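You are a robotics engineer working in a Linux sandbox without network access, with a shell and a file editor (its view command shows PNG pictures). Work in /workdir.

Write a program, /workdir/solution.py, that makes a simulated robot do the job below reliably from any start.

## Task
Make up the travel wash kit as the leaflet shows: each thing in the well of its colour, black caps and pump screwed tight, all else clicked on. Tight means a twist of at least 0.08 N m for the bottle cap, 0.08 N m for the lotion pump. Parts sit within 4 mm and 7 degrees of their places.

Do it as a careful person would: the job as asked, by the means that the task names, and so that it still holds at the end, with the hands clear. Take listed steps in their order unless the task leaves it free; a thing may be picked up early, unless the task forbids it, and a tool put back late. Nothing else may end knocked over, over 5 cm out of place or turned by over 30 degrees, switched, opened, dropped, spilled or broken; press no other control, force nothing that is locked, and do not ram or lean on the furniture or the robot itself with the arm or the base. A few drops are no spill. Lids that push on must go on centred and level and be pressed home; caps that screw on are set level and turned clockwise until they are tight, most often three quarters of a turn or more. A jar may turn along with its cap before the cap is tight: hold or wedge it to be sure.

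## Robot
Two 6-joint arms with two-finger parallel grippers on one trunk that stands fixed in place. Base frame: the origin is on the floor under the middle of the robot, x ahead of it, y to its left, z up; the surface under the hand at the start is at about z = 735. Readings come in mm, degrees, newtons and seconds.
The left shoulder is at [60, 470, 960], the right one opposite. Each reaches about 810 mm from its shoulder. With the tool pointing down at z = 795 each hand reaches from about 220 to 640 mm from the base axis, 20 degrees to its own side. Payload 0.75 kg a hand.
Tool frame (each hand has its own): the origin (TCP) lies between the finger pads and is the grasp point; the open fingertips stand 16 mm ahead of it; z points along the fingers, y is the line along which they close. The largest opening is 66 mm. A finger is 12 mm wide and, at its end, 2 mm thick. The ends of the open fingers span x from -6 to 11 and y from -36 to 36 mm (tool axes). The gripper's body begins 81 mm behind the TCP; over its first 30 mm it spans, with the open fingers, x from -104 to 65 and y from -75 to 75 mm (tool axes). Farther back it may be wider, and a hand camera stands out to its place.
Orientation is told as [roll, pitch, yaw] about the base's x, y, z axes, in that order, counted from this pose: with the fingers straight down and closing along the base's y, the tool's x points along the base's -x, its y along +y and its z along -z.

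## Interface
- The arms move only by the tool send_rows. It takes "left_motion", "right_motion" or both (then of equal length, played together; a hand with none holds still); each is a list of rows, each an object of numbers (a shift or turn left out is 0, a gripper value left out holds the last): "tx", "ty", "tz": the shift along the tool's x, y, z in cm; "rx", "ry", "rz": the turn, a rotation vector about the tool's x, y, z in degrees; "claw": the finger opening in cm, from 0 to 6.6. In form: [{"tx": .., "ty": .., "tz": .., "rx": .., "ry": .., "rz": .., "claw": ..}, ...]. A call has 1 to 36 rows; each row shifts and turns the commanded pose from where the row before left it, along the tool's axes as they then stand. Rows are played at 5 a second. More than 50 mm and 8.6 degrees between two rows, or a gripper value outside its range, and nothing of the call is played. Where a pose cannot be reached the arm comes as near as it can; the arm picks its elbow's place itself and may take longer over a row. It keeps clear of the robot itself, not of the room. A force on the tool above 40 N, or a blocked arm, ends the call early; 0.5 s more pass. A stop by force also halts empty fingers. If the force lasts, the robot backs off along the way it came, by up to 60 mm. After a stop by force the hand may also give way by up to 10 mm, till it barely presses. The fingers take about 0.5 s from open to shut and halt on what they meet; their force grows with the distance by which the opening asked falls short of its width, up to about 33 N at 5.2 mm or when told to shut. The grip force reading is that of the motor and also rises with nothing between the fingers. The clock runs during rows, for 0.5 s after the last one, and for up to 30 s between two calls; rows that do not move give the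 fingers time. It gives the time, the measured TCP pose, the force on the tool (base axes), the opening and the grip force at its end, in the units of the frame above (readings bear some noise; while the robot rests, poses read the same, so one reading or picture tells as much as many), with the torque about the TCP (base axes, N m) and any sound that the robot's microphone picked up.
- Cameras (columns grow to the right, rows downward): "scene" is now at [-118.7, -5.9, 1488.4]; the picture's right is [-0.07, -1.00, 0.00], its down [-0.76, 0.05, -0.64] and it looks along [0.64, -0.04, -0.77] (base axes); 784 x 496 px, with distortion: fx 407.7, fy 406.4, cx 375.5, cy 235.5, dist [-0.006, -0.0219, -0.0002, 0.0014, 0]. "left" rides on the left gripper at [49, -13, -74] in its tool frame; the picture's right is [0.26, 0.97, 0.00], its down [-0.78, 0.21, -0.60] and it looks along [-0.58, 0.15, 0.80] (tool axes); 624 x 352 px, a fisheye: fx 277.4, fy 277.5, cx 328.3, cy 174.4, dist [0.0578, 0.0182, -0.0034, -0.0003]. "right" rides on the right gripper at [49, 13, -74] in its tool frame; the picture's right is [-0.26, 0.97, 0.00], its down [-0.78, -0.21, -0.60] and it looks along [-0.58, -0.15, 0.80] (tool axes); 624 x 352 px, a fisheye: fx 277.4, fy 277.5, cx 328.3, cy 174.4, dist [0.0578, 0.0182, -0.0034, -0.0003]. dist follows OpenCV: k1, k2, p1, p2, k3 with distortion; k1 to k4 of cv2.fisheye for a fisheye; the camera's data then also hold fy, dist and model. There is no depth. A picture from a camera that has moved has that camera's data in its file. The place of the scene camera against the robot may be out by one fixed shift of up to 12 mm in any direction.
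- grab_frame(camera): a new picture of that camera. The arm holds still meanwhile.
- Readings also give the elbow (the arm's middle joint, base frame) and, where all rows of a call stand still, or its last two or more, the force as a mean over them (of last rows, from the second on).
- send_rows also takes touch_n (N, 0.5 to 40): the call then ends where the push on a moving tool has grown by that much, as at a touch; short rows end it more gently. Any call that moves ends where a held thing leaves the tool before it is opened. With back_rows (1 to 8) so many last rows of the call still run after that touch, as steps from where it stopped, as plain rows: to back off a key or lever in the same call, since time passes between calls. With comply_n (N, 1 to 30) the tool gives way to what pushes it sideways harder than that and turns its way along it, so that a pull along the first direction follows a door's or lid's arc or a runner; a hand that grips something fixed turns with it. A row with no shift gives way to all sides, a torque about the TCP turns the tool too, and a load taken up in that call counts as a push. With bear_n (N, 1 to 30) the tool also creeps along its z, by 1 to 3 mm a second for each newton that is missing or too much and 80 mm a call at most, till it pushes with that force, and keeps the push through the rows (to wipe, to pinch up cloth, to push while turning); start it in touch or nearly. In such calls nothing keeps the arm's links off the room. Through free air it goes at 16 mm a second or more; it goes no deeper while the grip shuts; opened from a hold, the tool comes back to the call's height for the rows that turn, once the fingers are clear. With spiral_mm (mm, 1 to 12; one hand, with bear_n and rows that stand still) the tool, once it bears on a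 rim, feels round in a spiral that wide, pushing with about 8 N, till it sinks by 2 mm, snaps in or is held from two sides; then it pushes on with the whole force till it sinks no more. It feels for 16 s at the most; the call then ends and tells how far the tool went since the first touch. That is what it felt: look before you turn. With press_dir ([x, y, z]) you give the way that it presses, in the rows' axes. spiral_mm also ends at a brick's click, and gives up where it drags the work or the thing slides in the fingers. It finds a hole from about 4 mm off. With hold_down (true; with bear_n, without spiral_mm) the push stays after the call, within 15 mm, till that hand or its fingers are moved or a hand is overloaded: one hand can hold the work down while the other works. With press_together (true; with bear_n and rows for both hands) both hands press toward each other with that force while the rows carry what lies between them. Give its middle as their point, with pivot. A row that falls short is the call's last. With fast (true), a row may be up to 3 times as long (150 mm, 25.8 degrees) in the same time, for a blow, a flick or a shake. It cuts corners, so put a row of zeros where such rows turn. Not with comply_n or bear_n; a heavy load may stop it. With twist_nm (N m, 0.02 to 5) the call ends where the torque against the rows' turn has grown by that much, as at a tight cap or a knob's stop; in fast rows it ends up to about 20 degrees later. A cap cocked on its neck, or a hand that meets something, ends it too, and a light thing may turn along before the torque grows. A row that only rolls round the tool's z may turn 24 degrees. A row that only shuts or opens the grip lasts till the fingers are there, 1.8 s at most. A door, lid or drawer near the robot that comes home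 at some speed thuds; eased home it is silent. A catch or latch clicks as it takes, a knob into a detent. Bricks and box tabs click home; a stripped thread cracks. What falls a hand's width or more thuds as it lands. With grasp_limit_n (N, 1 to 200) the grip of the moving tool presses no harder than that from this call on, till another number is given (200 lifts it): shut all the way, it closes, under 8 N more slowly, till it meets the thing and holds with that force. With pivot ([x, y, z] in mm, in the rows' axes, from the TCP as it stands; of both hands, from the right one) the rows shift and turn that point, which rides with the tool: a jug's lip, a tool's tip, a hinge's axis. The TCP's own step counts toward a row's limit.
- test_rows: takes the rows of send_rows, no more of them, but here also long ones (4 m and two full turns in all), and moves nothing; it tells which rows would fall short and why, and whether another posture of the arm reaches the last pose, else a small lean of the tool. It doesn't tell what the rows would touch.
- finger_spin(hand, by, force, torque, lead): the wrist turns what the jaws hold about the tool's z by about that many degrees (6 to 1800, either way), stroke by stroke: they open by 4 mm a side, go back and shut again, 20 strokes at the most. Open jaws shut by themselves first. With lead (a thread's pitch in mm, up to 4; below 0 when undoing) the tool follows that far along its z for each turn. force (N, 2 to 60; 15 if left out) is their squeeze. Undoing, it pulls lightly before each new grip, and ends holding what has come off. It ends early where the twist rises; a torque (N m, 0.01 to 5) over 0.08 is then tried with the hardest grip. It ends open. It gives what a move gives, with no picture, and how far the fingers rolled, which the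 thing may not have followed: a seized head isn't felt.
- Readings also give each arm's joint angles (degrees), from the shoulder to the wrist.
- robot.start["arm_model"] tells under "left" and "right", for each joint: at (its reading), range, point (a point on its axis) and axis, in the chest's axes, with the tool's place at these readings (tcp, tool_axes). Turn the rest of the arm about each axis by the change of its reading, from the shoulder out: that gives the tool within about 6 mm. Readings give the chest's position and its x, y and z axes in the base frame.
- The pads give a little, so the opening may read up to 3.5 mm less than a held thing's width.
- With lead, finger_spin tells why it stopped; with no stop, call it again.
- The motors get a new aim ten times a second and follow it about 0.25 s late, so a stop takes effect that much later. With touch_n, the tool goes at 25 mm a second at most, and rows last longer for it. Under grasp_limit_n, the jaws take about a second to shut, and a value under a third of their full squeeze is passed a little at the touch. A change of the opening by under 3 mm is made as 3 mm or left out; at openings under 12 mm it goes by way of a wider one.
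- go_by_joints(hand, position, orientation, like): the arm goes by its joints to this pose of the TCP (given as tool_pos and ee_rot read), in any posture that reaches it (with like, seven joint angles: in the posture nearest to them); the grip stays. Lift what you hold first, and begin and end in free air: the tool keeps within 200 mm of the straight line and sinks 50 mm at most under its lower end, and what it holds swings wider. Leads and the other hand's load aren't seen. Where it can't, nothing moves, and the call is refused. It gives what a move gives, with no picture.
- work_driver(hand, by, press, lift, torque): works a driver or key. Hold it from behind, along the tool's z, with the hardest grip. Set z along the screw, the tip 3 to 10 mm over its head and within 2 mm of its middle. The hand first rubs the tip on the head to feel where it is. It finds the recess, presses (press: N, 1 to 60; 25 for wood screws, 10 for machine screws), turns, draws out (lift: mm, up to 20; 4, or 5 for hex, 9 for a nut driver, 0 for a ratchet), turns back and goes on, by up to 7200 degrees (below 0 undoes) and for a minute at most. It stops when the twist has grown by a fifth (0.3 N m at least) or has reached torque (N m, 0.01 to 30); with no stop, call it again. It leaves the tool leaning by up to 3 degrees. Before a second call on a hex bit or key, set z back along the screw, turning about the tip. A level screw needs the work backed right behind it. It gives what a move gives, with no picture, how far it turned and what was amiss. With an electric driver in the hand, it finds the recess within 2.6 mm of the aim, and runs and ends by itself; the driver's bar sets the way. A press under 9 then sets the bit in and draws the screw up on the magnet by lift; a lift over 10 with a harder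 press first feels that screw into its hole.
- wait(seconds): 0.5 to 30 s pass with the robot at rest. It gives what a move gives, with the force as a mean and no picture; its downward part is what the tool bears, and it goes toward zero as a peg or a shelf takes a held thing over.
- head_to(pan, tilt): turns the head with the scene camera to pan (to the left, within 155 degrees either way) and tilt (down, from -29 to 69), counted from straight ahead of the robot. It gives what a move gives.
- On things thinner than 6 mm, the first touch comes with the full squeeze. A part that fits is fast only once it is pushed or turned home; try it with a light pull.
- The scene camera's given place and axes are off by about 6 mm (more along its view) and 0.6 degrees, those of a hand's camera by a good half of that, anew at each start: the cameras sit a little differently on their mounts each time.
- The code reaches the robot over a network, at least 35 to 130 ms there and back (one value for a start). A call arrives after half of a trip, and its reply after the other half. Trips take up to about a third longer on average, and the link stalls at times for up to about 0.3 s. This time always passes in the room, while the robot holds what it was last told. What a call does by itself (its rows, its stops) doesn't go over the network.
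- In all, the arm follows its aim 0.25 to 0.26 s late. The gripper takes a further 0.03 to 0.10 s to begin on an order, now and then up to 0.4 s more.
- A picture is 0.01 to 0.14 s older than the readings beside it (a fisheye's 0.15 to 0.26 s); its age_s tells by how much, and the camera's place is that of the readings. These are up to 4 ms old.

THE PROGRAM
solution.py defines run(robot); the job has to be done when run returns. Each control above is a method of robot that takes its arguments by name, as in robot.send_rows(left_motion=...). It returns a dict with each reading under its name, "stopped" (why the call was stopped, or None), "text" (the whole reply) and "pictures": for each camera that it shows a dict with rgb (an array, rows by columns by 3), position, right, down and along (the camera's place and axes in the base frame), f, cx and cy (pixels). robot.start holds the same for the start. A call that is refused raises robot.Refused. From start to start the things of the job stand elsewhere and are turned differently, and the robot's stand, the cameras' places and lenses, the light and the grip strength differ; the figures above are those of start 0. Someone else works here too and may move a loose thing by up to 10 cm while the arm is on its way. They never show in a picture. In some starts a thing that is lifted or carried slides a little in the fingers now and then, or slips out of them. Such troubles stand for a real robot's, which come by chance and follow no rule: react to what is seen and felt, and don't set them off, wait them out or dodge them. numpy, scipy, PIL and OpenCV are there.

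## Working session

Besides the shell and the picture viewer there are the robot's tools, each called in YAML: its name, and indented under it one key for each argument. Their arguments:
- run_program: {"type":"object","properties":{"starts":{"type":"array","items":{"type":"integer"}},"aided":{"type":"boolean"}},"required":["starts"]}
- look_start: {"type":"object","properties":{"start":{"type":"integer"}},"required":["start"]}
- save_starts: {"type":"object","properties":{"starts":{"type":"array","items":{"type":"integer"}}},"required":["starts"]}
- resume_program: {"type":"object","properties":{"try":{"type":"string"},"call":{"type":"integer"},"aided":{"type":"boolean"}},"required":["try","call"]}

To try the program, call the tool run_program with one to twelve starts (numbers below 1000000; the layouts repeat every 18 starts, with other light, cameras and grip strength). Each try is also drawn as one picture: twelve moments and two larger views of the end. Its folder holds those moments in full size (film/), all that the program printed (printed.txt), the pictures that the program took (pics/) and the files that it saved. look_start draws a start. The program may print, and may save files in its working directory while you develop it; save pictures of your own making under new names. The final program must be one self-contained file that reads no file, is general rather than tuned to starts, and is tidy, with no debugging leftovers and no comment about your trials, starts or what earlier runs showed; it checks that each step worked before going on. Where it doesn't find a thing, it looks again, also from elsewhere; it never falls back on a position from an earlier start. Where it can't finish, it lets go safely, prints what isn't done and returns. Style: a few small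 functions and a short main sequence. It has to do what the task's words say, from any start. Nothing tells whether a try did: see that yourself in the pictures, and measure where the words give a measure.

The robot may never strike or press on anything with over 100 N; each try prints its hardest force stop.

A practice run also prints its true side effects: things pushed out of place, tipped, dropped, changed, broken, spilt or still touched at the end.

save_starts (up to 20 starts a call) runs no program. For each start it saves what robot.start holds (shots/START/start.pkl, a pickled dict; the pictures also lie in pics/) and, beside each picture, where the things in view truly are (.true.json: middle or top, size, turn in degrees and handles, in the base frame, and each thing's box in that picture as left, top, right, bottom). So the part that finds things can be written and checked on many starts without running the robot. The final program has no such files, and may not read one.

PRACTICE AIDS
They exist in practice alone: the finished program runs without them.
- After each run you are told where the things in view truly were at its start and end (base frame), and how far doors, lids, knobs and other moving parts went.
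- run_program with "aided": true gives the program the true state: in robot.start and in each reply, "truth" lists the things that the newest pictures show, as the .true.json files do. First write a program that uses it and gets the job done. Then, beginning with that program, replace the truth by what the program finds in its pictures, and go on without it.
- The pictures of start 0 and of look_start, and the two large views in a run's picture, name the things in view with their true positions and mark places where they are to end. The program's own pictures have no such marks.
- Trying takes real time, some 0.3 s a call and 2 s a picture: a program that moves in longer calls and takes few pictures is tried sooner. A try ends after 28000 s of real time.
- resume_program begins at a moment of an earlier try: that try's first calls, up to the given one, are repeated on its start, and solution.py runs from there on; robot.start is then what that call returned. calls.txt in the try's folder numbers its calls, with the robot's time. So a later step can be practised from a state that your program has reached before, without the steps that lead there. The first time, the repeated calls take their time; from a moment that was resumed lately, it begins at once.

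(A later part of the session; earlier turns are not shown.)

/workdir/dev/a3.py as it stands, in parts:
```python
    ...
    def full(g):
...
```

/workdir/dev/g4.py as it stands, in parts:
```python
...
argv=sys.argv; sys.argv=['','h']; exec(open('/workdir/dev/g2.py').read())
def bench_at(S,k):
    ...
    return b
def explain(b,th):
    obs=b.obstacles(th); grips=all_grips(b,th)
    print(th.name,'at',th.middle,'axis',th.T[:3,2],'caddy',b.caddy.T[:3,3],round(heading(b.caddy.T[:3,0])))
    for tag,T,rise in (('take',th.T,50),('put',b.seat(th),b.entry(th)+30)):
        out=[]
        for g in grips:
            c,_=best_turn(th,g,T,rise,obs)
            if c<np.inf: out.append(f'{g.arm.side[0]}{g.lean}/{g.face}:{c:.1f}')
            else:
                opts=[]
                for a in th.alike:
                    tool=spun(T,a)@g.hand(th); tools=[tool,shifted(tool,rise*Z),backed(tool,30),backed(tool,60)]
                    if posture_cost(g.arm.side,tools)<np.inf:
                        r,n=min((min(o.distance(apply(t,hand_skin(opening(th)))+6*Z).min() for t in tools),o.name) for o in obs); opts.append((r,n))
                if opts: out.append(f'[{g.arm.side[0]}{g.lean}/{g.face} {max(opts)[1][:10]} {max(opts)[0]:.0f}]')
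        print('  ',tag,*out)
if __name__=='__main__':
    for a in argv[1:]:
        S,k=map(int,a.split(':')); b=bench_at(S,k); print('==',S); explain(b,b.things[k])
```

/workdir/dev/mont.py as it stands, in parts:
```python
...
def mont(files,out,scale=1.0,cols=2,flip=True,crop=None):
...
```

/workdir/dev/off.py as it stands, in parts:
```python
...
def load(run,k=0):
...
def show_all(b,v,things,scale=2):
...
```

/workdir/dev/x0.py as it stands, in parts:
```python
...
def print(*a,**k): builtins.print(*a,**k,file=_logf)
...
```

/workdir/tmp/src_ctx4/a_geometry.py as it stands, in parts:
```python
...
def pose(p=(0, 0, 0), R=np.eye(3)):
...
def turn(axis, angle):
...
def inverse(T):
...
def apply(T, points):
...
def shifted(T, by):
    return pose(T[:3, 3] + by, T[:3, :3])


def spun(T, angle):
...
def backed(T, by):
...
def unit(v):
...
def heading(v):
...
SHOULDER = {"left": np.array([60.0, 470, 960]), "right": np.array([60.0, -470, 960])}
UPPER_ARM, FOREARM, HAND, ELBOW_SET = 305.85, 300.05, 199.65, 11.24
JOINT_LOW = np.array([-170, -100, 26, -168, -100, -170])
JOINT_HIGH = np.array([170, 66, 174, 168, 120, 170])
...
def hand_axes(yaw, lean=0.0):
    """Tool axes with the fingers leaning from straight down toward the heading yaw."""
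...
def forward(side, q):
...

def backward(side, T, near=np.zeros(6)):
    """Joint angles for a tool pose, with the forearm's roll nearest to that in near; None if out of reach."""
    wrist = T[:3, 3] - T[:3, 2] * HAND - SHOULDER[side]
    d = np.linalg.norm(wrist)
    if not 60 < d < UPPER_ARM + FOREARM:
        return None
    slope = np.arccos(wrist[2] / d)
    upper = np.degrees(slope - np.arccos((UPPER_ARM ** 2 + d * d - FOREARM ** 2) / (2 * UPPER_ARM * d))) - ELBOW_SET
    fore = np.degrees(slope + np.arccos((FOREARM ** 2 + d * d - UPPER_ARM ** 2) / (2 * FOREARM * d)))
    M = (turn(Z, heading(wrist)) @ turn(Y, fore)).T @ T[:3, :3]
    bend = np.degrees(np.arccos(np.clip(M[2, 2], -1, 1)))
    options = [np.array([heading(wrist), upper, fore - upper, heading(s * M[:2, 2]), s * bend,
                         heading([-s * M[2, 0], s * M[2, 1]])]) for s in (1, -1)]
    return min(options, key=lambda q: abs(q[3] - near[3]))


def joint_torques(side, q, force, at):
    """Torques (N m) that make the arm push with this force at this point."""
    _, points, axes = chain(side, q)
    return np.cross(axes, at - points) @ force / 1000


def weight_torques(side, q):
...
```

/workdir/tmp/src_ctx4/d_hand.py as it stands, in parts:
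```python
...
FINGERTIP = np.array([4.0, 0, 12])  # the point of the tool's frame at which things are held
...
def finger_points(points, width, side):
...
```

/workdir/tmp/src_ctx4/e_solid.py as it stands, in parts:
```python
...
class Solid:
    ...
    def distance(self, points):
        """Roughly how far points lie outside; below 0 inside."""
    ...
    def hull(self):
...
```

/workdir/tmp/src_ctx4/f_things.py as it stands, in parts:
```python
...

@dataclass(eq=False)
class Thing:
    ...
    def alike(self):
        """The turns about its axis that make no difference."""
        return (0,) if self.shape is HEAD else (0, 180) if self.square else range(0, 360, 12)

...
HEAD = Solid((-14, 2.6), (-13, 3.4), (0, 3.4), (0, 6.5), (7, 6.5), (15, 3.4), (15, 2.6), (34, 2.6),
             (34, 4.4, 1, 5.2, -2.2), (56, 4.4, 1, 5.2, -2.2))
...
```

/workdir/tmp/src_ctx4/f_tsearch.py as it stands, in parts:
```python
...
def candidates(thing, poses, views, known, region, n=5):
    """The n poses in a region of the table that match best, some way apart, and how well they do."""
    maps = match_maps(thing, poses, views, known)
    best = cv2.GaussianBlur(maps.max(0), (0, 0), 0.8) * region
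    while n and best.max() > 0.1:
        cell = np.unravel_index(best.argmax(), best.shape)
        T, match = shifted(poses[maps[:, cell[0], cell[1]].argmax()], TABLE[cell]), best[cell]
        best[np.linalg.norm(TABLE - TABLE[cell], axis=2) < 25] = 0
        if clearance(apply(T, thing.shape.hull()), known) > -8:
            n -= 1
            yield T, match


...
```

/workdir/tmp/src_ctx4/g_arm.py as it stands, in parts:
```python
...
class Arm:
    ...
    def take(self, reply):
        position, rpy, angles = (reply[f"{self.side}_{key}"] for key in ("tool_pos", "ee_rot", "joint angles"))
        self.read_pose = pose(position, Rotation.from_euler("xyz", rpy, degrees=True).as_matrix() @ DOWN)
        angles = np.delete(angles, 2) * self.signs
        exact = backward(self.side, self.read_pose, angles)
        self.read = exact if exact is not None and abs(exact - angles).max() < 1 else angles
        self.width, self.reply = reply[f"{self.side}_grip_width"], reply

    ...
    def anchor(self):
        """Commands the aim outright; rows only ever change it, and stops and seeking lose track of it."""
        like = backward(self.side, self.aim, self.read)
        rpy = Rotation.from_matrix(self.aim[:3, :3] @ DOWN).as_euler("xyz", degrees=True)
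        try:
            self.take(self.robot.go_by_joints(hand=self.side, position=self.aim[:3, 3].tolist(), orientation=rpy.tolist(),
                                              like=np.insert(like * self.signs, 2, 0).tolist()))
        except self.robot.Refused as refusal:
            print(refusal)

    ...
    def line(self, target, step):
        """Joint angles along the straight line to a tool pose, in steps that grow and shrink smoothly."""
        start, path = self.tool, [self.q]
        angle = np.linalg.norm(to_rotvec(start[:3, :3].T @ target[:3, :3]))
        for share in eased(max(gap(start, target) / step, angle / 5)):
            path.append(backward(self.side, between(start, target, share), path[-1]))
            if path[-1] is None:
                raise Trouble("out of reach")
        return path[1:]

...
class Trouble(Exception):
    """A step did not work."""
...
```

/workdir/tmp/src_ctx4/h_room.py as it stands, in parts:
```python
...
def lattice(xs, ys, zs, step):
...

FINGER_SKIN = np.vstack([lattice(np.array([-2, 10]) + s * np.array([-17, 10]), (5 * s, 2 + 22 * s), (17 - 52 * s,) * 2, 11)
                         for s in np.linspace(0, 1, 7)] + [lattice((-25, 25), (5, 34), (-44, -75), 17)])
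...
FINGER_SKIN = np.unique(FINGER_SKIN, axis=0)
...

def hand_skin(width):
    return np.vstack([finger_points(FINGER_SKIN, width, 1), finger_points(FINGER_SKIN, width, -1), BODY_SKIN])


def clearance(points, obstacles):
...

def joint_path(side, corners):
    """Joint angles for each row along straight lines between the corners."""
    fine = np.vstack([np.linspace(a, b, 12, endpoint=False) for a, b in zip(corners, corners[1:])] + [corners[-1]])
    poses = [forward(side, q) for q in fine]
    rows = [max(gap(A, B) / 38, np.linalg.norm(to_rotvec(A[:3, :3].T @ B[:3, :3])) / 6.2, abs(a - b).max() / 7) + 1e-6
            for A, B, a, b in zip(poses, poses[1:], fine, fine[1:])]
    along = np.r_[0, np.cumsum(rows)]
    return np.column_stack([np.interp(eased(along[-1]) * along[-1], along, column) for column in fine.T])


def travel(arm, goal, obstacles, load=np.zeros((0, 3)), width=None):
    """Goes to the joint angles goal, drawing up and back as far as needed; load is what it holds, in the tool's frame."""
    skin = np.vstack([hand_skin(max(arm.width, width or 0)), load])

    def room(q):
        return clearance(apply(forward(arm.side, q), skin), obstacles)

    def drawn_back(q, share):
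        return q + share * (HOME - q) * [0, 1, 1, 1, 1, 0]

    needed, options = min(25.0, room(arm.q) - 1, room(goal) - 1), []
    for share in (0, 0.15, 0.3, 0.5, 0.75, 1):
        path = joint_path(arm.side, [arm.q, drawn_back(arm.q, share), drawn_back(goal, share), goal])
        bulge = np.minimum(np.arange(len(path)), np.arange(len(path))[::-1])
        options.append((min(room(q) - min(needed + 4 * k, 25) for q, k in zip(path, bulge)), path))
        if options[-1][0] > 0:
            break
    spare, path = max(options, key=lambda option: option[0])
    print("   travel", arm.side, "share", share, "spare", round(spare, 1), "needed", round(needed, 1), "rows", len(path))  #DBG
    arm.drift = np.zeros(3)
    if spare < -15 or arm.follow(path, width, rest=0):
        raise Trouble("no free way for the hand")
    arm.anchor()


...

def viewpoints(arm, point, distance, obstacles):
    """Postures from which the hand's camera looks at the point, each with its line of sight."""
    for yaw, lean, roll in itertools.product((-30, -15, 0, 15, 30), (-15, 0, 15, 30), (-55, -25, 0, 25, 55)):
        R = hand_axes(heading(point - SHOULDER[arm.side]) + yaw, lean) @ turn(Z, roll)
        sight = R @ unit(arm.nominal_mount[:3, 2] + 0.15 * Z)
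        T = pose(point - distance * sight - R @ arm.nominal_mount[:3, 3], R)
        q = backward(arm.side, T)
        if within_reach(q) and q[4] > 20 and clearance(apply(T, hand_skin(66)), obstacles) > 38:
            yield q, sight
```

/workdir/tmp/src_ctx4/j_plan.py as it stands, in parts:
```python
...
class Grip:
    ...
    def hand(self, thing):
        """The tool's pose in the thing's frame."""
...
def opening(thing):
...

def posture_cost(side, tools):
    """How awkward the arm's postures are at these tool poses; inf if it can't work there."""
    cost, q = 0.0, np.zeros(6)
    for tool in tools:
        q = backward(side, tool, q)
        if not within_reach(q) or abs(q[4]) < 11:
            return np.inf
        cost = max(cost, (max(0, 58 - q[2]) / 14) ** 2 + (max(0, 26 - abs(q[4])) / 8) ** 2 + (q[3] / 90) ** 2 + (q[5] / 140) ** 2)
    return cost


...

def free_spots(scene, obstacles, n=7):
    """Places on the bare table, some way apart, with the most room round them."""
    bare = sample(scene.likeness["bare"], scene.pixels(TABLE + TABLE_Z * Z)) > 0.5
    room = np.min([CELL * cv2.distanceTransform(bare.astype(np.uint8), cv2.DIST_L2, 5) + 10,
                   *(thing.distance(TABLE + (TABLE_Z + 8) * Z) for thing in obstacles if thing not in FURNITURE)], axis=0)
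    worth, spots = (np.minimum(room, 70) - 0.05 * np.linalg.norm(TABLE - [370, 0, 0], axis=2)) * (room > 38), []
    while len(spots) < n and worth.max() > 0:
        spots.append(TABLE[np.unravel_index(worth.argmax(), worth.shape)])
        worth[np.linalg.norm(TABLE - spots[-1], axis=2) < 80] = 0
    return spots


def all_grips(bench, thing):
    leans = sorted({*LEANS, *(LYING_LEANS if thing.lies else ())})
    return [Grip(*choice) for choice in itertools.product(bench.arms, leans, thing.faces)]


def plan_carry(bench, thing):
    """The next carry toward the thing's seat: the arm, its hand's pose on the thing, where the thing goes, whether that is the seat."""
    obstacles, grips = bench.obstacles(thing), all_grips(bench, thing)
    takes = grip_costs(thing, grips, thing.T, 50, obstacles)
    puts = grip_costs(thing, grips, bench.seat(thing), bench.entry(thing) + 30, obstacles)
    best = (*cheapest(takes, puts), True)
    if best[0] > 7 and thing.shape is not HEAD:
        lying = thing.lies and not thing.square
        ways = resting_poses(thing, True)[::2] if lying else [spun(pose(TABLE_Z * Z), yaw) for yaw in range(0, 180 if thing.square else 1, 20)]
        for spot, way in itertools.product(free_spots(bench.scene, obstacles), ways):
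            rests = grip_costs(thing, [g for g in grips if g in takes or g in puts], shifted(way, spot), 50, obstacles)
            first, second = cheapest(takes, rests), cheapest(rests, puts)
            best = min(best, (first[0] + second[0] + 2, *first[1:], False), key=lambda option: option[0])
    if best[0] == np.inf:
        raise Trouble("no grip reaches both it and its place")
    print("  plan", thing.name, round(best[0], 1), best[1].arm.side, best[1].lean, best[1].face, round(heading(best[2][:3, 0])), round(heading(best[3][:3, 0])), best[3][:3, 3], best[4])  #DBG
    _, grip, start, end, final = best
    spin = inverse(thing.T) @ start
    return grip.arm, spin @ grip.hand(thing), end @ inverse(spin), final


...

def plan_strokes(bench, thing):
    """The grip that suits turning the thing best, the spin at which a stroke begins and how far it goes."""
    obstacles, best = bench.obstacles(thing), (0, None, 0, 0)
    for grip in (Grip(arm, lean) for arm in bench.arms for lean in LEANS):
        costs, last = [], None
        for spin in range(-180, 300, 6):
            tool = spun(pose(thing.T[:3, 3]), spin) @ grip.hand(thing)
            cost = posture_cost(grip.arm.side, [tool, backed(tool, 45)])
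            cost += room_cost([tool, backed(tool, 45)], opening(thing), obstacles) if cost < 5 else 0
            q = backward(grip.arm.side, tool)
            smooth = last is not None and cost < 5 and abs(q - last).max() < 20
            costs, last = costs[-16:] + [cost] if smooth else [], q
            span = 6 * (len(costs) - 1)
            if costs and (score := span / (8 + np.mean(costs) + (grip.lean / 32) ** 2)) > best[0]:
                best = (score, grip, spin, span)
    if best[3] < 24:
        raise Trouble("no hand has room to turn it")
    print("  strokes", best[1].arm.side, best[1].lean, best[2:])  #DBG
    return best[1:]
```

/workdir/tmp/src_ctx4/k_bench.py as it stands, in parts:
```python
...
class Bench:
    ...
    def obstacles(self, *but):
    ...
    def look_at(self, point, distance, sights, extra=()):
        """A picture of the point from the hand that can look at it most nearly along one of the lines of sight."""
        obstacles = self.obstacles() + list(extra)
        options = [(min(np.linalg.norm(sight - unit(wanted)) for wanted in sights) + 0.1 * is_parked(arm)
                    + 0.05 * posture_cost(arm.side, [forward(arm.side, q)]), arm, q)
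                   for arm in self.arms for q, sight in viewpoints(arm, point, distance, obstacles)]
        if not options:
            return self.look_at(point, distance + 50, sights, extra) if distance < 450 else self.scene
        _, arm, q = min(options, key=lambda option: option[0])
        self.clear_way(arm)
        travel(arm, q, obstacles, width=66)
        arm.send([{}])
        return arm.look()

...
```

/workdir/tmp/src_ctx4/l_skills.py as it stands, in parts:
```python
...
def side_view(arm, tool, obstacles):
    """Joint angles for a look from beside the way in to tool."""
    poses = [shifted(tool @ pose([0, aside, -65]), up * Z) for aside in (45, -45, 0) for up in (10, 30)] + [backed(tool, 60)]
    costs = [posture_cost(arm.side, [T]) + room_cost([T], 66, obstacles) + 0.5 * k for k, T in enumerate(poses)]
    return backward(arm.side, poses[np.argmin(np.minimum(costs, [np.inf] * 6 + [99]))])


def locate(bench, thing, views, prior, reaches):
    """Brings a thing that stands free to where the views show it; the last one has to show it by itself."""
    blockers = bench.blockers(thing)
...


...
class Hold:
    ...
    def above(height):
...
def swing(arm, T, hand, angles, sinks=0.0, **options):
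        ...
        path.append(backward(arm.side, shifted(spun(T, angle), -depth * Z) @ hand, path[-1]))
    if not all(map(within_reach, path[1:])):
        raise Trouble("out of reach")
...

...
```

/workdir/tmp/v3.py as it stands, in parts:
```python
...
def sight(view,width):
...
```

```bash
cd /workdir && python3 - <<'E'
def sub(p,a,b):
    s=open(p).read(); assert a in s,(p,a); open(p,'w').write(s.replace(a,b))
def between(p,a,b,new):
    s=open(p).read(); i=s.index(a); j=s.index(b,i) if b else len(s); open(p,'w').write(s[:i]+new+s[j:])
p='src/a_geometry.py'
sub(p,"    return pose(T[:3, 3] + by, T[:3, :3])\n","    return pose(by) @ T\n")
between(p,'def backward(','def joint_torques','''def backward(side, T, near=np.zeros(6)):
    """Joint angles for tool poses, with the forearm's roll nearest to that in near; NaN where out of reach."""
    wrist = T[..., :3, 3] - T[..., :3, 2] * HAND - SHOULDER[side]
    d = np.linalg.norm(wrist, axis=-1)
    d = np.where((60 < d) & (d < UPPER_ARM + FOREARM), d, np.nan)
    waist, slope = np.arctan2(wrist[..., 1], wrist[..., 0]), np.arccos(wrist[..., 2] / d)
    upper = slope - np.arccos((UPPER_ARM ** 2 + d * d - FOREARM ** 2) / (2 * UPPER_ARM * d)) - np.radians(ELBOW_SET)
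    fore = slope + np.arccos((FOREARM ** 2 + d * d - UPPER_ARM ** 2) / (2 * FOREARM * d))
    (cw, cf), (sw, sf) = np.cos([waist, fore]), np.sin([waist, fore])
    forearm = np.stack([cw * cf, sw * cf, -sf, -sw, cw, 0 * d, cw * sf, sw * sf, cf], -1).reshape(*d.shape, 3, 3)
    M = np.moveaxis(forearm @ T[..., :3, :3], (-2, -1), (0, 1))
    rolls = [abs(np.degrees(np.arctan2(s * M[1, 2], s * M[0, 2])) - near[..., 3]) for s in (1, -1)]
    s = np.where(rolls[0] <= rolls[1], 1, -1)
    return np.degrees(np.stack([waist, upper, fore - upper, np.arctan2(s * M[1, 2], s * M[0, 2]),
                                s * np.arccos(np.clip(M[2, 2], -1, 1)), np.arctan2(s * M[2, 1], -s * M[2, 0])], -1))


def within_reach(q):
    return ((q > JOINT_LOW) & (q < JOINT_HIGH)).all(-1)


''')
p='src/g_arm.py'
sub(p,"exact if exact is not None and abs(exact - angles).max() < 1 else angles","exact if abs(exact - angles).max() < 1 else angles")
sub(p,"        like = backward(self.side, self.aim, self.read)\n","")
sub(p,"like=np.insert(like * self.signs, 2, 0)","like=np.insert(self.read * self.signs, 2, 0)")
sub(p,"            if path[-1] is None:\n","            if not within_reach(path[-1]):\n")
p='src/e_solid.py'
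s=open(p).read()
open(p,'w').write(s.rstrip('\n')+'''


def clearances(poses, clusters, obstacles, limit=25.0):
    """For each pose, how near the clusters of points that ride with it come to the obstacles, up to limit."""
    centres = clusters.mean(1)
    radii = 1.2 * np.linalg.norm(clusters - centres[:, None], axis=2).max(1)
    room = np.full(len(poses), limit)
    for thing in obstacles:
        local = inverse(thing.T) @ poses
        R, p = local[:, :3, :3].swapaxes(1, 2), local[:, None, :3, 3]
        near = np.flatnonzero(thing.shape.distance(p[:, 0]) - np.linalg.norm(clusters, axis=2).max() * 1.2 < room)
        i, k = np.nonzero(thing.shape.distance(centres @ R[near] + p[near]) - radii < room[near, None])
        np.minimum.at(room, near[i], thing.shape.distance(clusters[k] @ R[near[i]] + p[near[i]]).min(1))
    return room
''')
sub('src/f_tsearch.py',"clearance(apply(T, thing.shape.hull()), known) > -8","clearances(T[None], thing.shape.hull()[None], known)[0] > -8")
p='src/h_room.py'
between(p,'FINGER_SKIN = np.vstack','PARKED','''FINGER_SKIN = np.unique(np.vstack(
    [lattice(np.array([-2, 10]) + s * np.array([-17, 10]), (5 * s, 2 + 22 * s), (17 - 52 * s,) * 2, 9) for s in np.linspace(0, 1, 8)]
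    + [lattice((-25, 25), (5, 34), (-44, -75), 13)]), axis=0)
BODY_SKIN = np.vstack([lattice((-30, 30), (-78, 78), (-77, -111), 13), lattice((30, 69), (-34, 34), (-64, -111), 11),
                       lattice((-108, -35), (-34, 34), (-77, -150), 15), lattice((-44, 44), (-50, 50), (-125, -235), 25)])
''')
between(p,'def hand_skin','def joint_path','''def clusters(points, depth):
    if not depth:
        return points[None]
    points, half = points[np.argsort(points[:, np.ptp(points, axis=0).argmax()])], (len(points) + 1) // 2
    return np.vstack([clusters(points[:half], depth - 1), clusters(points[-half:], depth - 1)])


@functools.cache
def hand_skin(width):
    """Clusters of points on the fingertips, and on the rest of the hand."""
    points = np.vstack([finger_points(FINGER_SKIN, width, 1), finger_points(FINGER_SKIN, width, -1), BODY_SKIN])
    return clusters(points[points[:, 2] > 0], 1), clusters(points[points[:, 2] <= 0], 6)


def hand_room(tools, width, obstacles, limit=25.0):
    """How near the hand comes to the obstacles at each of its poses; the fingertips may come closer from above."""
    tips, rest = hand_skin(round(width))
    return np.minimum(clearances(shifted(tools, 6 * Z), tips, obstacles, limit), clearances(tools, rest, obstacles, limit))


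''')
between(p,'def travel(','    def drawn_back','''def travel(arm, goal, obstacles, load=np.array([FINGERTIP]), width=None):
    """Goes to the joint angles goal, drawing up and back as far as needed; load is what it holds, in the tool's frame."""
    def room(path):
        tools = np.array([forward(arm.side, q) for q in path])
        return np.minimum(hand_room(tools, max(arm.width, width or 0), obstacles, 26.0), clearances(tools, load[None], obstacles, 26.0))

''')
sub(p,"    needed, options = min(25.0, room(arm.q) - 1, room(goal) - 1), []\n","""    if not within_reach(goal):
        raise Trouble("out of reach")
    needed, options = room([arm.q, goal]).min() - 1, []
""")
sub(p,"(min(room(q) - min(needed + 4 * k, 25) for q, k in zip(path, bulge)), path)","((room(path) - np.minimum(needed + 4 * bulge, 25)).min(), path)")
between(p,'def viewpoints',None,'''def viewpoints(arm, point, distance, obstacles):
    """Postures from which the hand's camera looks at the point, each with its line of sight."""
    R = np.array([hand_axes(heading(point - SHOULDER[arm.side]) + yaw, lean) @ turn(Z, roll) for yaw, lean, roll
                  in itertools.product((-30, -15, 0, 15, 30), (-15, 0, 15, 30), (-55, -25, 0, 25, 55))])
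    sights = R @ unit(arm.nominal_mount[:3, 2] + 0.15 * Z)
    tools = np.array(list(map(pose, point - distance * sights - R @ arm.nominal_mount[:3, 3], R)))
    q = backward(arm.side, tools)
    good = within_reach(q) & (q[:, 4] > 20) & (hand_room(tools, 66, obstacles, 40.0) > 38)
    return list(zip(q[good], sights[good]))
''')
p='src/j_plan.py'
between(p,'LEANS = ','@dataclass','')
between(p,'def posture_cost','def free_spots','''def posture_cost(q):
    """How awkward the arm is at these joint angles; inf if it can't work there."""
    _, _, elbow, roll, bend, spin = np.moveaxis(q, -1, 0)
    cost = (np.maximum(58 - elbow, 0) / 14) ** 2 + (np.maximum(26 - abs(bend), 0) / 8) ** 2 + (roll / 90) ** 2 + (spin / 140) ** 2
    return np.where(within_reach(q) & (abs(bend) > 11), cost, np.inf)


def tool_costs(arm, tools, rise, width, obstacles):
    """What it costs to come to each of the tool poses along the fingers and to leave it upward; inf where that can't be."""
    series = np.stack([tools, shifted(tools, rise * Z), backed(tools, 25), backed(tools, 55)])
    cost = posture_cost(backward(arm.side, series, backward(arm.side, tools))).max(0)
    cost += (np.degrees(np.arccos(np.clip(-tools[..., 2, 2], -1, 1))) / 45) ** 2
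    room = np.where(cost < 14, 25.0, 0)
    for poses in series:
        room[room > 2] = np.minimum(room[room > 2], hand_room(poses[room > 2], width, obstacles))
    return np.where(room > 2, cost + 12 * np.exp(-room / 5), np.inf)


def grip_costs(thing, grips, T, rise, obstacles):
    """For each grip that works at the thing's pose T: its cost, and the best of the poses that are alike to T."""
    alike, found = np.array([spun(T, angle) for angle in thing.alike]), {}
    for arm, own in itertools.groupby(grips, lambda grip: grip.arm):
        own = list(own)
        costs = tool_costs(arm, alike @ np.array([grip.hand(thing) for grip in own])[:, None], rise, opening(thing), obstacles)
        found |= {grip: (cost.min(), alike[cost.argmin()]) for grip, cost in zip(own, costs) if cost.min() < np.inf}
    return found


def cheapest(takes, puts):
    """The grip that suits both ends best: cost, grip, the thing's pose to take it by, its pose when put."""
    options = [(takes[g][0] + puts[g][0], g, takes[g][1], puts[g][1]) for g in takes if g in puts]
    return min(options, key=lambda option: option[0], default=(np.inf, None, None, None))


''')
between(p,'def all_grips','def plan_carry','''def all_grips(bench, thing):
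    leans = range(-138, 139, 6) if thing.lies else range(0, 73, 6)
    return [Grip(*choice) for choice in itertools.product(bench.arms, leans, thing.faces)]


''')
sub(p,"    if best[0] > 7 and thing.shape is not HEAD:","    if takes and puts and best[0] > 7 + 2 * thing.lies and thing.shape is not HEAD:")
between(p,'def plan_strokes',None,'''def plan_strokes(bench, thing):
    """The grip that suits turning the thing best, the spin at which a stroke begins and how far it goes."""
    spins, best = np.arange(-180, 300, 6), (0, None, 0, 0)
    for grip in all_grips(bench, thing):
        tools = np.array([spun(pose(thing.T[:3, 3]), spin) for spin in spins]) @ grip.hand(thing)
        costs = tool_costs(grip.arm, tools, 0, opening(thing), bench.obstacles(thing))
        costs[1:][abs(np.diff(backward(grip.arm.side, tools), axis=0)).max(1) > 20] = np.inf
        for steps in range(4, 17):
            windows = np.lib.stride_tricks.sliding_window_view(costs, steps + 1)
            worth = steps / (8 + (windows.mean(1) + windows.max(1)) / 2 + (grip.lean / 45) ** 2)
            best = max(best, (worth.max(), grip, spins[worth.argmax() + steps], 6 * steps), key=lambda option: option[0])
    if not best[0]:
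        raise Trouble("no hand has room to turn it")
    print("  strokes", best[1].arm.side, best[1].lean, best[2:])  #DBG
    return best[1:]
''')
sub('src/e_solid.py','xxxx','') if 0 else 0
sub('src/f_things.py',"range(0, 360, 12)","range(0, 360, 9)")
sub('src/k_bench.py',"0.05 * posture_cost(arm.side, [forward(arm.side, q)])","0.05 * posture_cost(q)")
p='src/l_skills.py'
between(p,'    poses = [shifted(tool @ pose([0, aside','def locate','''    poses = np.array([shifted(tool @ pose([0, aside, -65]), up * Z) for aside in (45, -45, 0) for up in (10, 30)] + [backed(tool, 55)])
    q = backward(arm.side, poses, backward(arm.side, tool))
    costs = posture_cost(q) + 12 * np.exp(-hand_room(poses, 66, obstacles) / 8) + 0.5 * np.arange(len(poses))
    return q[costs.argmin()]


''')
sub(p,"    if not all(map(within_reach, path[1:])):","    if not within_reach(np.array(path[1:])).all():")
E
python3 - <<'E'
import sys; sys.path.insert(0,'/workdir/dev')
from lib import *
rng=np.random.default_rng(0); Q=rng.uniform([-60,-40,40,-80,15,-160],[60,50,150,80,100,160],(200,6)); T=np.array([forward('left',q) for q in Q])
B=backward('left',T); print(np.nanmax(abs(B-Q)[Q[:,1]+Q[:,2]<170]), abs(backward('left',T[3])-Q[3]).max(), [s.shape for s in hand_skin(50)])
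t=time.time(); [backward('left',T[3]) for _ in range(1000)]; print(time.time()-t)
E
sed -i 's/(lambda m:f.S{m\[1\]\[0\]}{m\[2\]}\/{m\[3\]}.)(re.search(r.(left|right) (\\d+) \\(.\*, (\\d+)/&/' dev/g3.py
(timeout 280 python3 dev/g3.py 18 19 20 21 22 23 24 25 26 > tmp/a.txt 2>&1 &) ; timeout 280 python3 dev/g3.py 27 28 29 30 31 32 33 34 35; sleep 5; cat tmp/a.txt
```

```text
180.00000000000003 2.1316282072803006e-14 [(2, 20, 3), (64, 16, 3)]
0.05110430717468262
27 bottle:l42(4.0) bottle:l0(2.8)>r12(0.5) bottle:r0(0.6) nozzle:r18(3.4) nozzle:r18(3.0) pump:r66(4.7)>Sr0/96 cap:l30(3.7)>Sr24/96 cap:l42(4.7)>Sr12/96 cover:r0(1.0) pot:r12(3.3) pot:l24(4.4) handle:l36(2.4) balm:r12(0.5) lid:l12(3.5) lid:l24(5.1) head:r6(4.1) cover:r66(5.5) t 12
28 bottle:l24(1.8) bottle:l42(5.0) bottle:l0(4.3)>r30(1.7) nozzle:l18(3.2) nozzle:l30(4.8) pump:r78(6.7)>Sr30/96 cap:l18(2.3)>Sl24/96 cap:l42(3.8)>Sl42/96 cover:r24(2.2) pot:r36(6.3) pot:l18(3.5) handle:r18(0.7) balm:l30(5.1) lid:l6(3.4) lid:l12(4.4) head:r18(4.7) cover:r-72(8.4) t 11
29 bottle:l42(4.6) bottle:l12(4.8)>r30(2.3) bottle:l0(3.3)>r24(1.1) nozzle:l30(4.4) nozzle:r24(3.5) pump:r72(5.1)>Sr18/96 cap:l42(3.8)>Sl42/96 cap:r24(2.3)>Sr30/96 cover:r12(1.9) pot:l18(3.6) pot:r18(3.5) handle:r12(0.4) balm:r30(1.5) lid:l18(4.3) lid:l30(5.3) head:r6(4.2) cover:r78(5.3) t 14
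30 bottle:l36(2.3) bottle:l0(5.5)>r42(3.2) bottle:l0(3.9)>r24(1.6) nozzle:l24(4.2) nozzle:l36(4.9) pump:r72(5.7)>Sr24/96 cap:l24(2.7)>Sl30/96 cap:l36(4.4)>Sr30/96 cover:r18(1.6) pot:l12(3.2) pot:r18(3.7) handle:l30(2.4) balm:r12(0.5) lid:l12(3.3) lid:l18(4.0) head:r12(4.3) cover:r120(13.1)>r72(5.6) t 25
31 bottle:l0(3.5)>r24(1.3) bottle:r30(1.7) bottle:l0(2.7)>r0(0.5) nozzle:r18(3.6) nozzle:l18(6.3)>r12(2.4) pump:r66(4.9)>Sr6/96 cap:l48(4.4)>Sr24/96 cap:l0(5.0)>r12(1.6)>Sr12/96 cover:r6(1.1) pot:l24(4.6) pot:r6(3.2) handle:r6(0.3) balm:r12(0.5) lid:r12(3.4) lid:l36(7.1) head:r6(4.1) cover:r72(6.5) t 18
32 bottle:l18(1.6) bottle:l36(5.2) bottle:l24(3.6)>r0(0.6) nozzle:l18(2.9) nozzle:l30(5.2) pump:r66(5.2)>Sr6/96 cap:l18(2.1)>Sl24/96 cap:r30(3.1)>Sr18/96 cover:r6(1.2) pot:r12(4.2) pot:l18(3.6) handle:r18(0.7) balm:r12(0.5) lid:l6(3.4) lid:l18(4.4) head:r6(4.1) cover:r78(5.4) t 11
33 bottle:FAIL bottle:r48(5.5) bottle:l0(3.9)>r24(1.6) nozzle:l48(5.9) nozzle:l0(6.9)>r30(3.5) pump:r72(5.7)>Sr24/96 cap:r42(4.3)>Sr42/66 cap:r30(3.5)>Sr36/96 cover:r18(2.0) pot:l30(5.7) pot:l18(6.1)>r18(3.5) handle:r12(0.4) balm:r24(1.6) lid:l30(6.0) lid:l42(7.8) head:r12(4.3) cover:r72(5.4) t 13
34 bottle:l24(2.0) bottle:l6(6.1)>r42(3.8) bottle:l6(4.0)>r24(1.7) nozzle:l24(3.1) nozzle:l30(4.6) pump:r72(5.8)>Sr24/96 cap:l24(2.5)>Sl24/96 cap:l30(3.6)>Sr36/96 cover:r18(2.0) pot:r36(5.8) pot:l18(4.1) handle:r12(0.7) balm:r24(0.8) lid:l6(3.2) lid:l18(3.9) head:r12(4.4) cover:r-72(6.1) t 13
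35 bottle:l24(2.8) bottle:l48(5.4) bottle:l6(3.5)>r24(1.1) nozzle:l24(3.3) nozzle:l42(5.0) pump:l-60(7.4)>Sr24/96 cap:l24(2.8)>Sl30/96 cap:l30(3.7)>Sr36/96 cover:r18(1.4) pot:l18(3.5) pot:l18(3.6) handle:r12(0.6) balm:l36(5.9) lid:l6(3.3) lid:l18(4.4) head:r12(4.4) cover:r84(6.0) t 10
18 bottle:l48(3.5) bottle:l0(3.1)>r18(0.8) bottle:r6(0.4) nozzle:r30(3.4) nozzle:r30(3.9) pump:r66(5.0)>Sr6/96 cap:l24(3.4)>Sr30/96 cap:l42(4.6)>Sr18/96 cover:r12(1.3) pot:r12(3.6) pot:r6(3.1) handle:r6(0.4) balm:r12(0.5) lid:l18(3.6) lid:l24(5.3) head:r6(4.1) cover:r84(5.9) t 12
19 bottle:l36(3.4) bottle:r36(3.1) bottle:r42(3.8) nozzle:l30(4.4) nozzle:l42(5.5) pump:r72(7.3)>Sr18/96 cap:l30(3.1)>Sl36/96 cap:l48(5.0)>Sr30/96 cover:r18(1.9) pot:r30(5.4) pot:l24(3.9) handle:r12(0.4) balm:r12(0.5) lid:l12(4.0) lid:l24(5.1) head:r12(4.3) cover:r96(7.7) t 7
20 bottle:l36(3.9) bottle:r48(6.0) bottle:l0(2.9)>r12(0.6) nozzle:l30(4.7) nozzle:r18(4.6) pump:r-54(5.7)>Sr0/96 cap:r30(2.5)>Sr24/96 cap:r6(1.6)>Sr6/96 cover:r0(1.0) pot:r6(3.2) pot:l30(5.5) handle:r6(0.3) balm:r12(0.6) lid:r12(3.4) lid:l30(4.7) head:r6(4.1) cover:r72(5.5) t 12
21 bottle:l30(2.6) bottle:r42(3.9) bottle:FAIL nozzle:l24(4.1) nozzle:l42(5.1) pump:FAIL cap:l24(2.5)>Sl30/96 cap:r24(3.4)>Sr30/96 cover:r24(1.6) pot:l12(3.2) pot:r24(3.8) handle:r12(0.5) balm:r12(0.5) lid:l6(3.8) lid:l18(5.1) head:r12(4.3) cover:l78(5.8) t 6
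22 bottle:l24(1.7) bottle:l48(5.1) bottle:l0(4.1)>r24(1.7) nozzle:l18(3.4) nozzle:r30(4.1) pump:r72(5.1)>Sr24/96 cap:l24(2.4)>Sl24/96 cap:l42(3.9)>Sl42/96 cover:r24(2.3) pot:r0(5.3)>l6(3.1) pot:l12(3.7) handle:r18(0.6) balm:r12(0.5) lid:l6(3.7) lid:l18(3.7) head:r18(4.6) cover:r78(5.9) t 12
23 bottle:l12(0.9) bottle:l30(2.8) bottle:l54(6.8) nozzle:l12(2.6) nozzle:l24(3.9) pump:r90(11.3)>r72(4.8)>Sr36/96 cap:l30(2.4)>Sl18/96 cap:l24(2.2)>Sl30/96 cover:r30(2.4) pot:l30(4.9) pot:r36(5.9) handle:l18(0.6) balm:r12(0.8) lid:l0(3.2) lid:l12(4.2) head:r24(5.3) cover:r54(5.6) t 15
24 bottle:l24(1.5) bottle:l36(4.1) bottle:r48(5.2) nozzle:l18(3.3) nozzle:l30(4.9) pump:r78(6.2)>Sr24/96 cap:l24(2.4)>Sl30/96 cap:l30(3.3)>Sl42/96 cover:r18(2.5) pot:l6(3.0) pot:r24(4.9) handle:r18(0.9) balm:r12(0.5) lid:l6(3.3) lid:l12(4.3) head:r18(4.6) cover:r84(6.6) t 7
25 bottle:l24(1.6) bottle:l42(5.4) bottle:l6(3.4)>r18(1.0) nozzle:l18(3.3) nozzle:l30(4.0) pump:r108(13.3)>r72(4.7)>Sr18/96 cap:l24(2.1)>Sl24/96 cap:r30(2.7)>Sr30/96 cover:FAIL pot:r30(5.4) pot:l18(3.5) handle:r12(0.7) balm:r30(1.3) lid:l30(4.9) lid:l30(6.2) head:r12(4.3) cover:r84(6.0) t 18
26 bottle:l42(4.5) bottle:l12(4.7)>r36(2.1) bottle:r12(0.7) nozzle:l36(4.8) nozzle:l48(6.1) pump:r90(12.5)>r72(4.7)>Sr12/96 cap:r36(3.1)>Sr36/96 cap:r18(1.9)>Sr18/96 cover:r6(1.5) pot:r18(3.5) pot:r12(3.3) handle:r6(0.3) balm:r6(0.6) lid:l18(4.1) lid:r12(4.5) head:r6(4.1) cover:r72(5.3) t 14
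```

```bash
cd /workdir && python3 - <<'E'
p='dev/g4.py'; s=open(p).read()
s=s[:s.index('def explain')]+'''def explain(b,th):
    obs=b.obstacles(th); grips=all_grips(b,th)
    print(th.name,'at',th.middle,'x',round(heading(th.T[:3,0])),'axis',th.T[:3,2],'caddy',b.caddy.T[:3,3],round(heading(b.caddy.T[:3,0])))
    for tag,T,rise in (('take',th.T,50),):
        out=[]
        for g in grips:
            tools=np.array([spun(T,a) for a in th.alike])@g.hand(th); series=np.stack([tools,shifted(tools,rise*Z),backed(tools,25),backed(tools,55)])
            pc=posture_cost(backward(g.arm.side,series,backward(g.arm.side,tools))).max(0); ok=pc<30
            if not ok.any(): continue
            R=np.array([[hand_room(s[ok],opening(th),[o]) for s in series] for o in obs]); k=R.min((0,1)).argmax(); o,sn=np.unravel_index(R[:,:,k].argmin(),R.shape[:2])
            if R[o,sn,k]>-12: out.append(f'[{g.arm.side[0]}{g.lean}/{g.face} pc{pc[ok][k]:.1f} {obs[o].name[:10]}#{sn} {R[o,sn,k]:.0f}]')
        print('  ',tag,*out)
if __name__=='__main__':
    pics=[]
    for a in argv[1:]:
        S,k=map(int,a.split(':')); b=bench_at(S,k); print('==',S); explain(b,b.things[k])
        pics.append(show_all(b,b.scene,[b.things[k],b.stand]+b.fixtures[:2])[300:700,280:1220])
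    mont(pics,'/workdir/tmp/m.png',1,2,flip=False)
'''
open(p,'w').write(s)
E
python3 dev/g4.py 21:2 21:5 25:8 33:0
```

```text
== 21
lotion bottle at [743.13 270.3  771.34] x 121 axis [-0.01  0.01  1.  ] caddy [500.2  -28.63 767.  ] -91
   take
== 21
lotion pump at [ 482.69 -242.6   748.3 ] x -73 axis [-0.28  0.96 -0.01] caddy [500.2  -28.63 767.  ] -91
   take [r-126/0 pc1.8 stand#0 -8] [r-120/0 pc1.6 stand#0 -8] [r-114/0 pc1.3 stand#0 -7] [r-108/0 pc0.7 table#0 -7] [r-102/0 pc0.5 table#0 -6] [r-96/0 pc0.4 table#0 -5] [r-90/0 pc0.4 table#0 -5] [r-84/0 pc0.5 table#0 -5] [r-78/0 pc0.9 stand#0 -6] [r-72/0 pc1.0 lip balm#0 -8] [r-66/0 pc1.0 table#0 -9] [r-60/0 pc1.8 stand#0 -10] [r-54/0 pc2.1 lip balm#0 -10] [r-48/0 pc2.1 lip balm#0 -8] [r-42/0 pc1.8 caddy#0 -11] [r54/0 pc0.7 table#0 -8] [r60/0 pc0.8 lip balm#0 -8] [r66/0 pc0.6 stand#0 -8] [r72/0 pc1.7 lip balm#0 -8] [r78/0 pc2.0 lip balm#2 -7] [r84/0 pc1.0 table#0 -5] [r90/0 pc0.7 table#0 -5] [r96/0 pc0.5 table#0 -5] [r102/0 pc0.3 table#0 -6] [r108/0 pc0.3 table#0 -7] [r114/0 pc0.4 stand#0 -7] [r120/0 pc0.5 stand#0 -8] [r126/0 pc0.6 stand#0 -8] [r132/0 pc0.8 stand#0 -8]
== 25
pump cover at [ 633.58 -259.82  746.5 ] x 0 axis [-0.  0.  1.] caddy [485.87 -14.29 767.  ] -90
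   take [r12/0 pc0.6 leaflet#0 -8] [r18/0 pc1.7 leaflet#0 -3] [r24/0 pc0.1 toothbrush#0 -2] [r30/0 pc1.8 toothbrush#0 1] [r36/0 pc1.6 toothbrush#0 1] [r42/0 pc0.8 stand#0 -6] [r48/0 pc1.0 stand#0 -7] [r54/0 pc1.1 stand#0 -7] [r60/0 pc1.3 stand#0 -7]
== 33
shampoo bottle at [490.38 104.2  771.21] x 112 axis [0.01 0.   1.  ] caddy [563.73 -90.34 767.  ] -90
   take [l0/0 pc1.4 table#0 25] [l0/90 pc1.0 table#0 25] [l6/0 pc4.2 table#0 25] [l6/90 pc2.2 table#0 25] [l12/0 pc0.1 table#0 25] [l12/90 pc5.1 table#0 25] [l18/0 pc0.1 table#0 25] [l18/90 pc0.3 conditione#0 23] [l24/0 pc0.2 table#0 25] [l24/90 pc0.4 conditione#0 14] [l30/0 pc0.3 lotion bot#0 24] [l30/90 pc0.6 conditione#0 5] [l36/0 pc0.6 lotion bot#0 20] [l36/90 pc0.7 conditione#0 -2] [l42/0 pc1.1 lotion bot#0 16] [l42/90 pc0.9 conditione#0 -7] [l48/0 pc1.7 lotion bot#0 11] [l48/90 pc1.0 conditione#0 -12] [l54/0 pc1.1 lotion bot#0 7] [l60/0 pc0.8 lotion bot#0 5] [l66/0 pc0.6 lotion bot#0 5] [l72/0 pc0.4 lotion bot#0 2]
```

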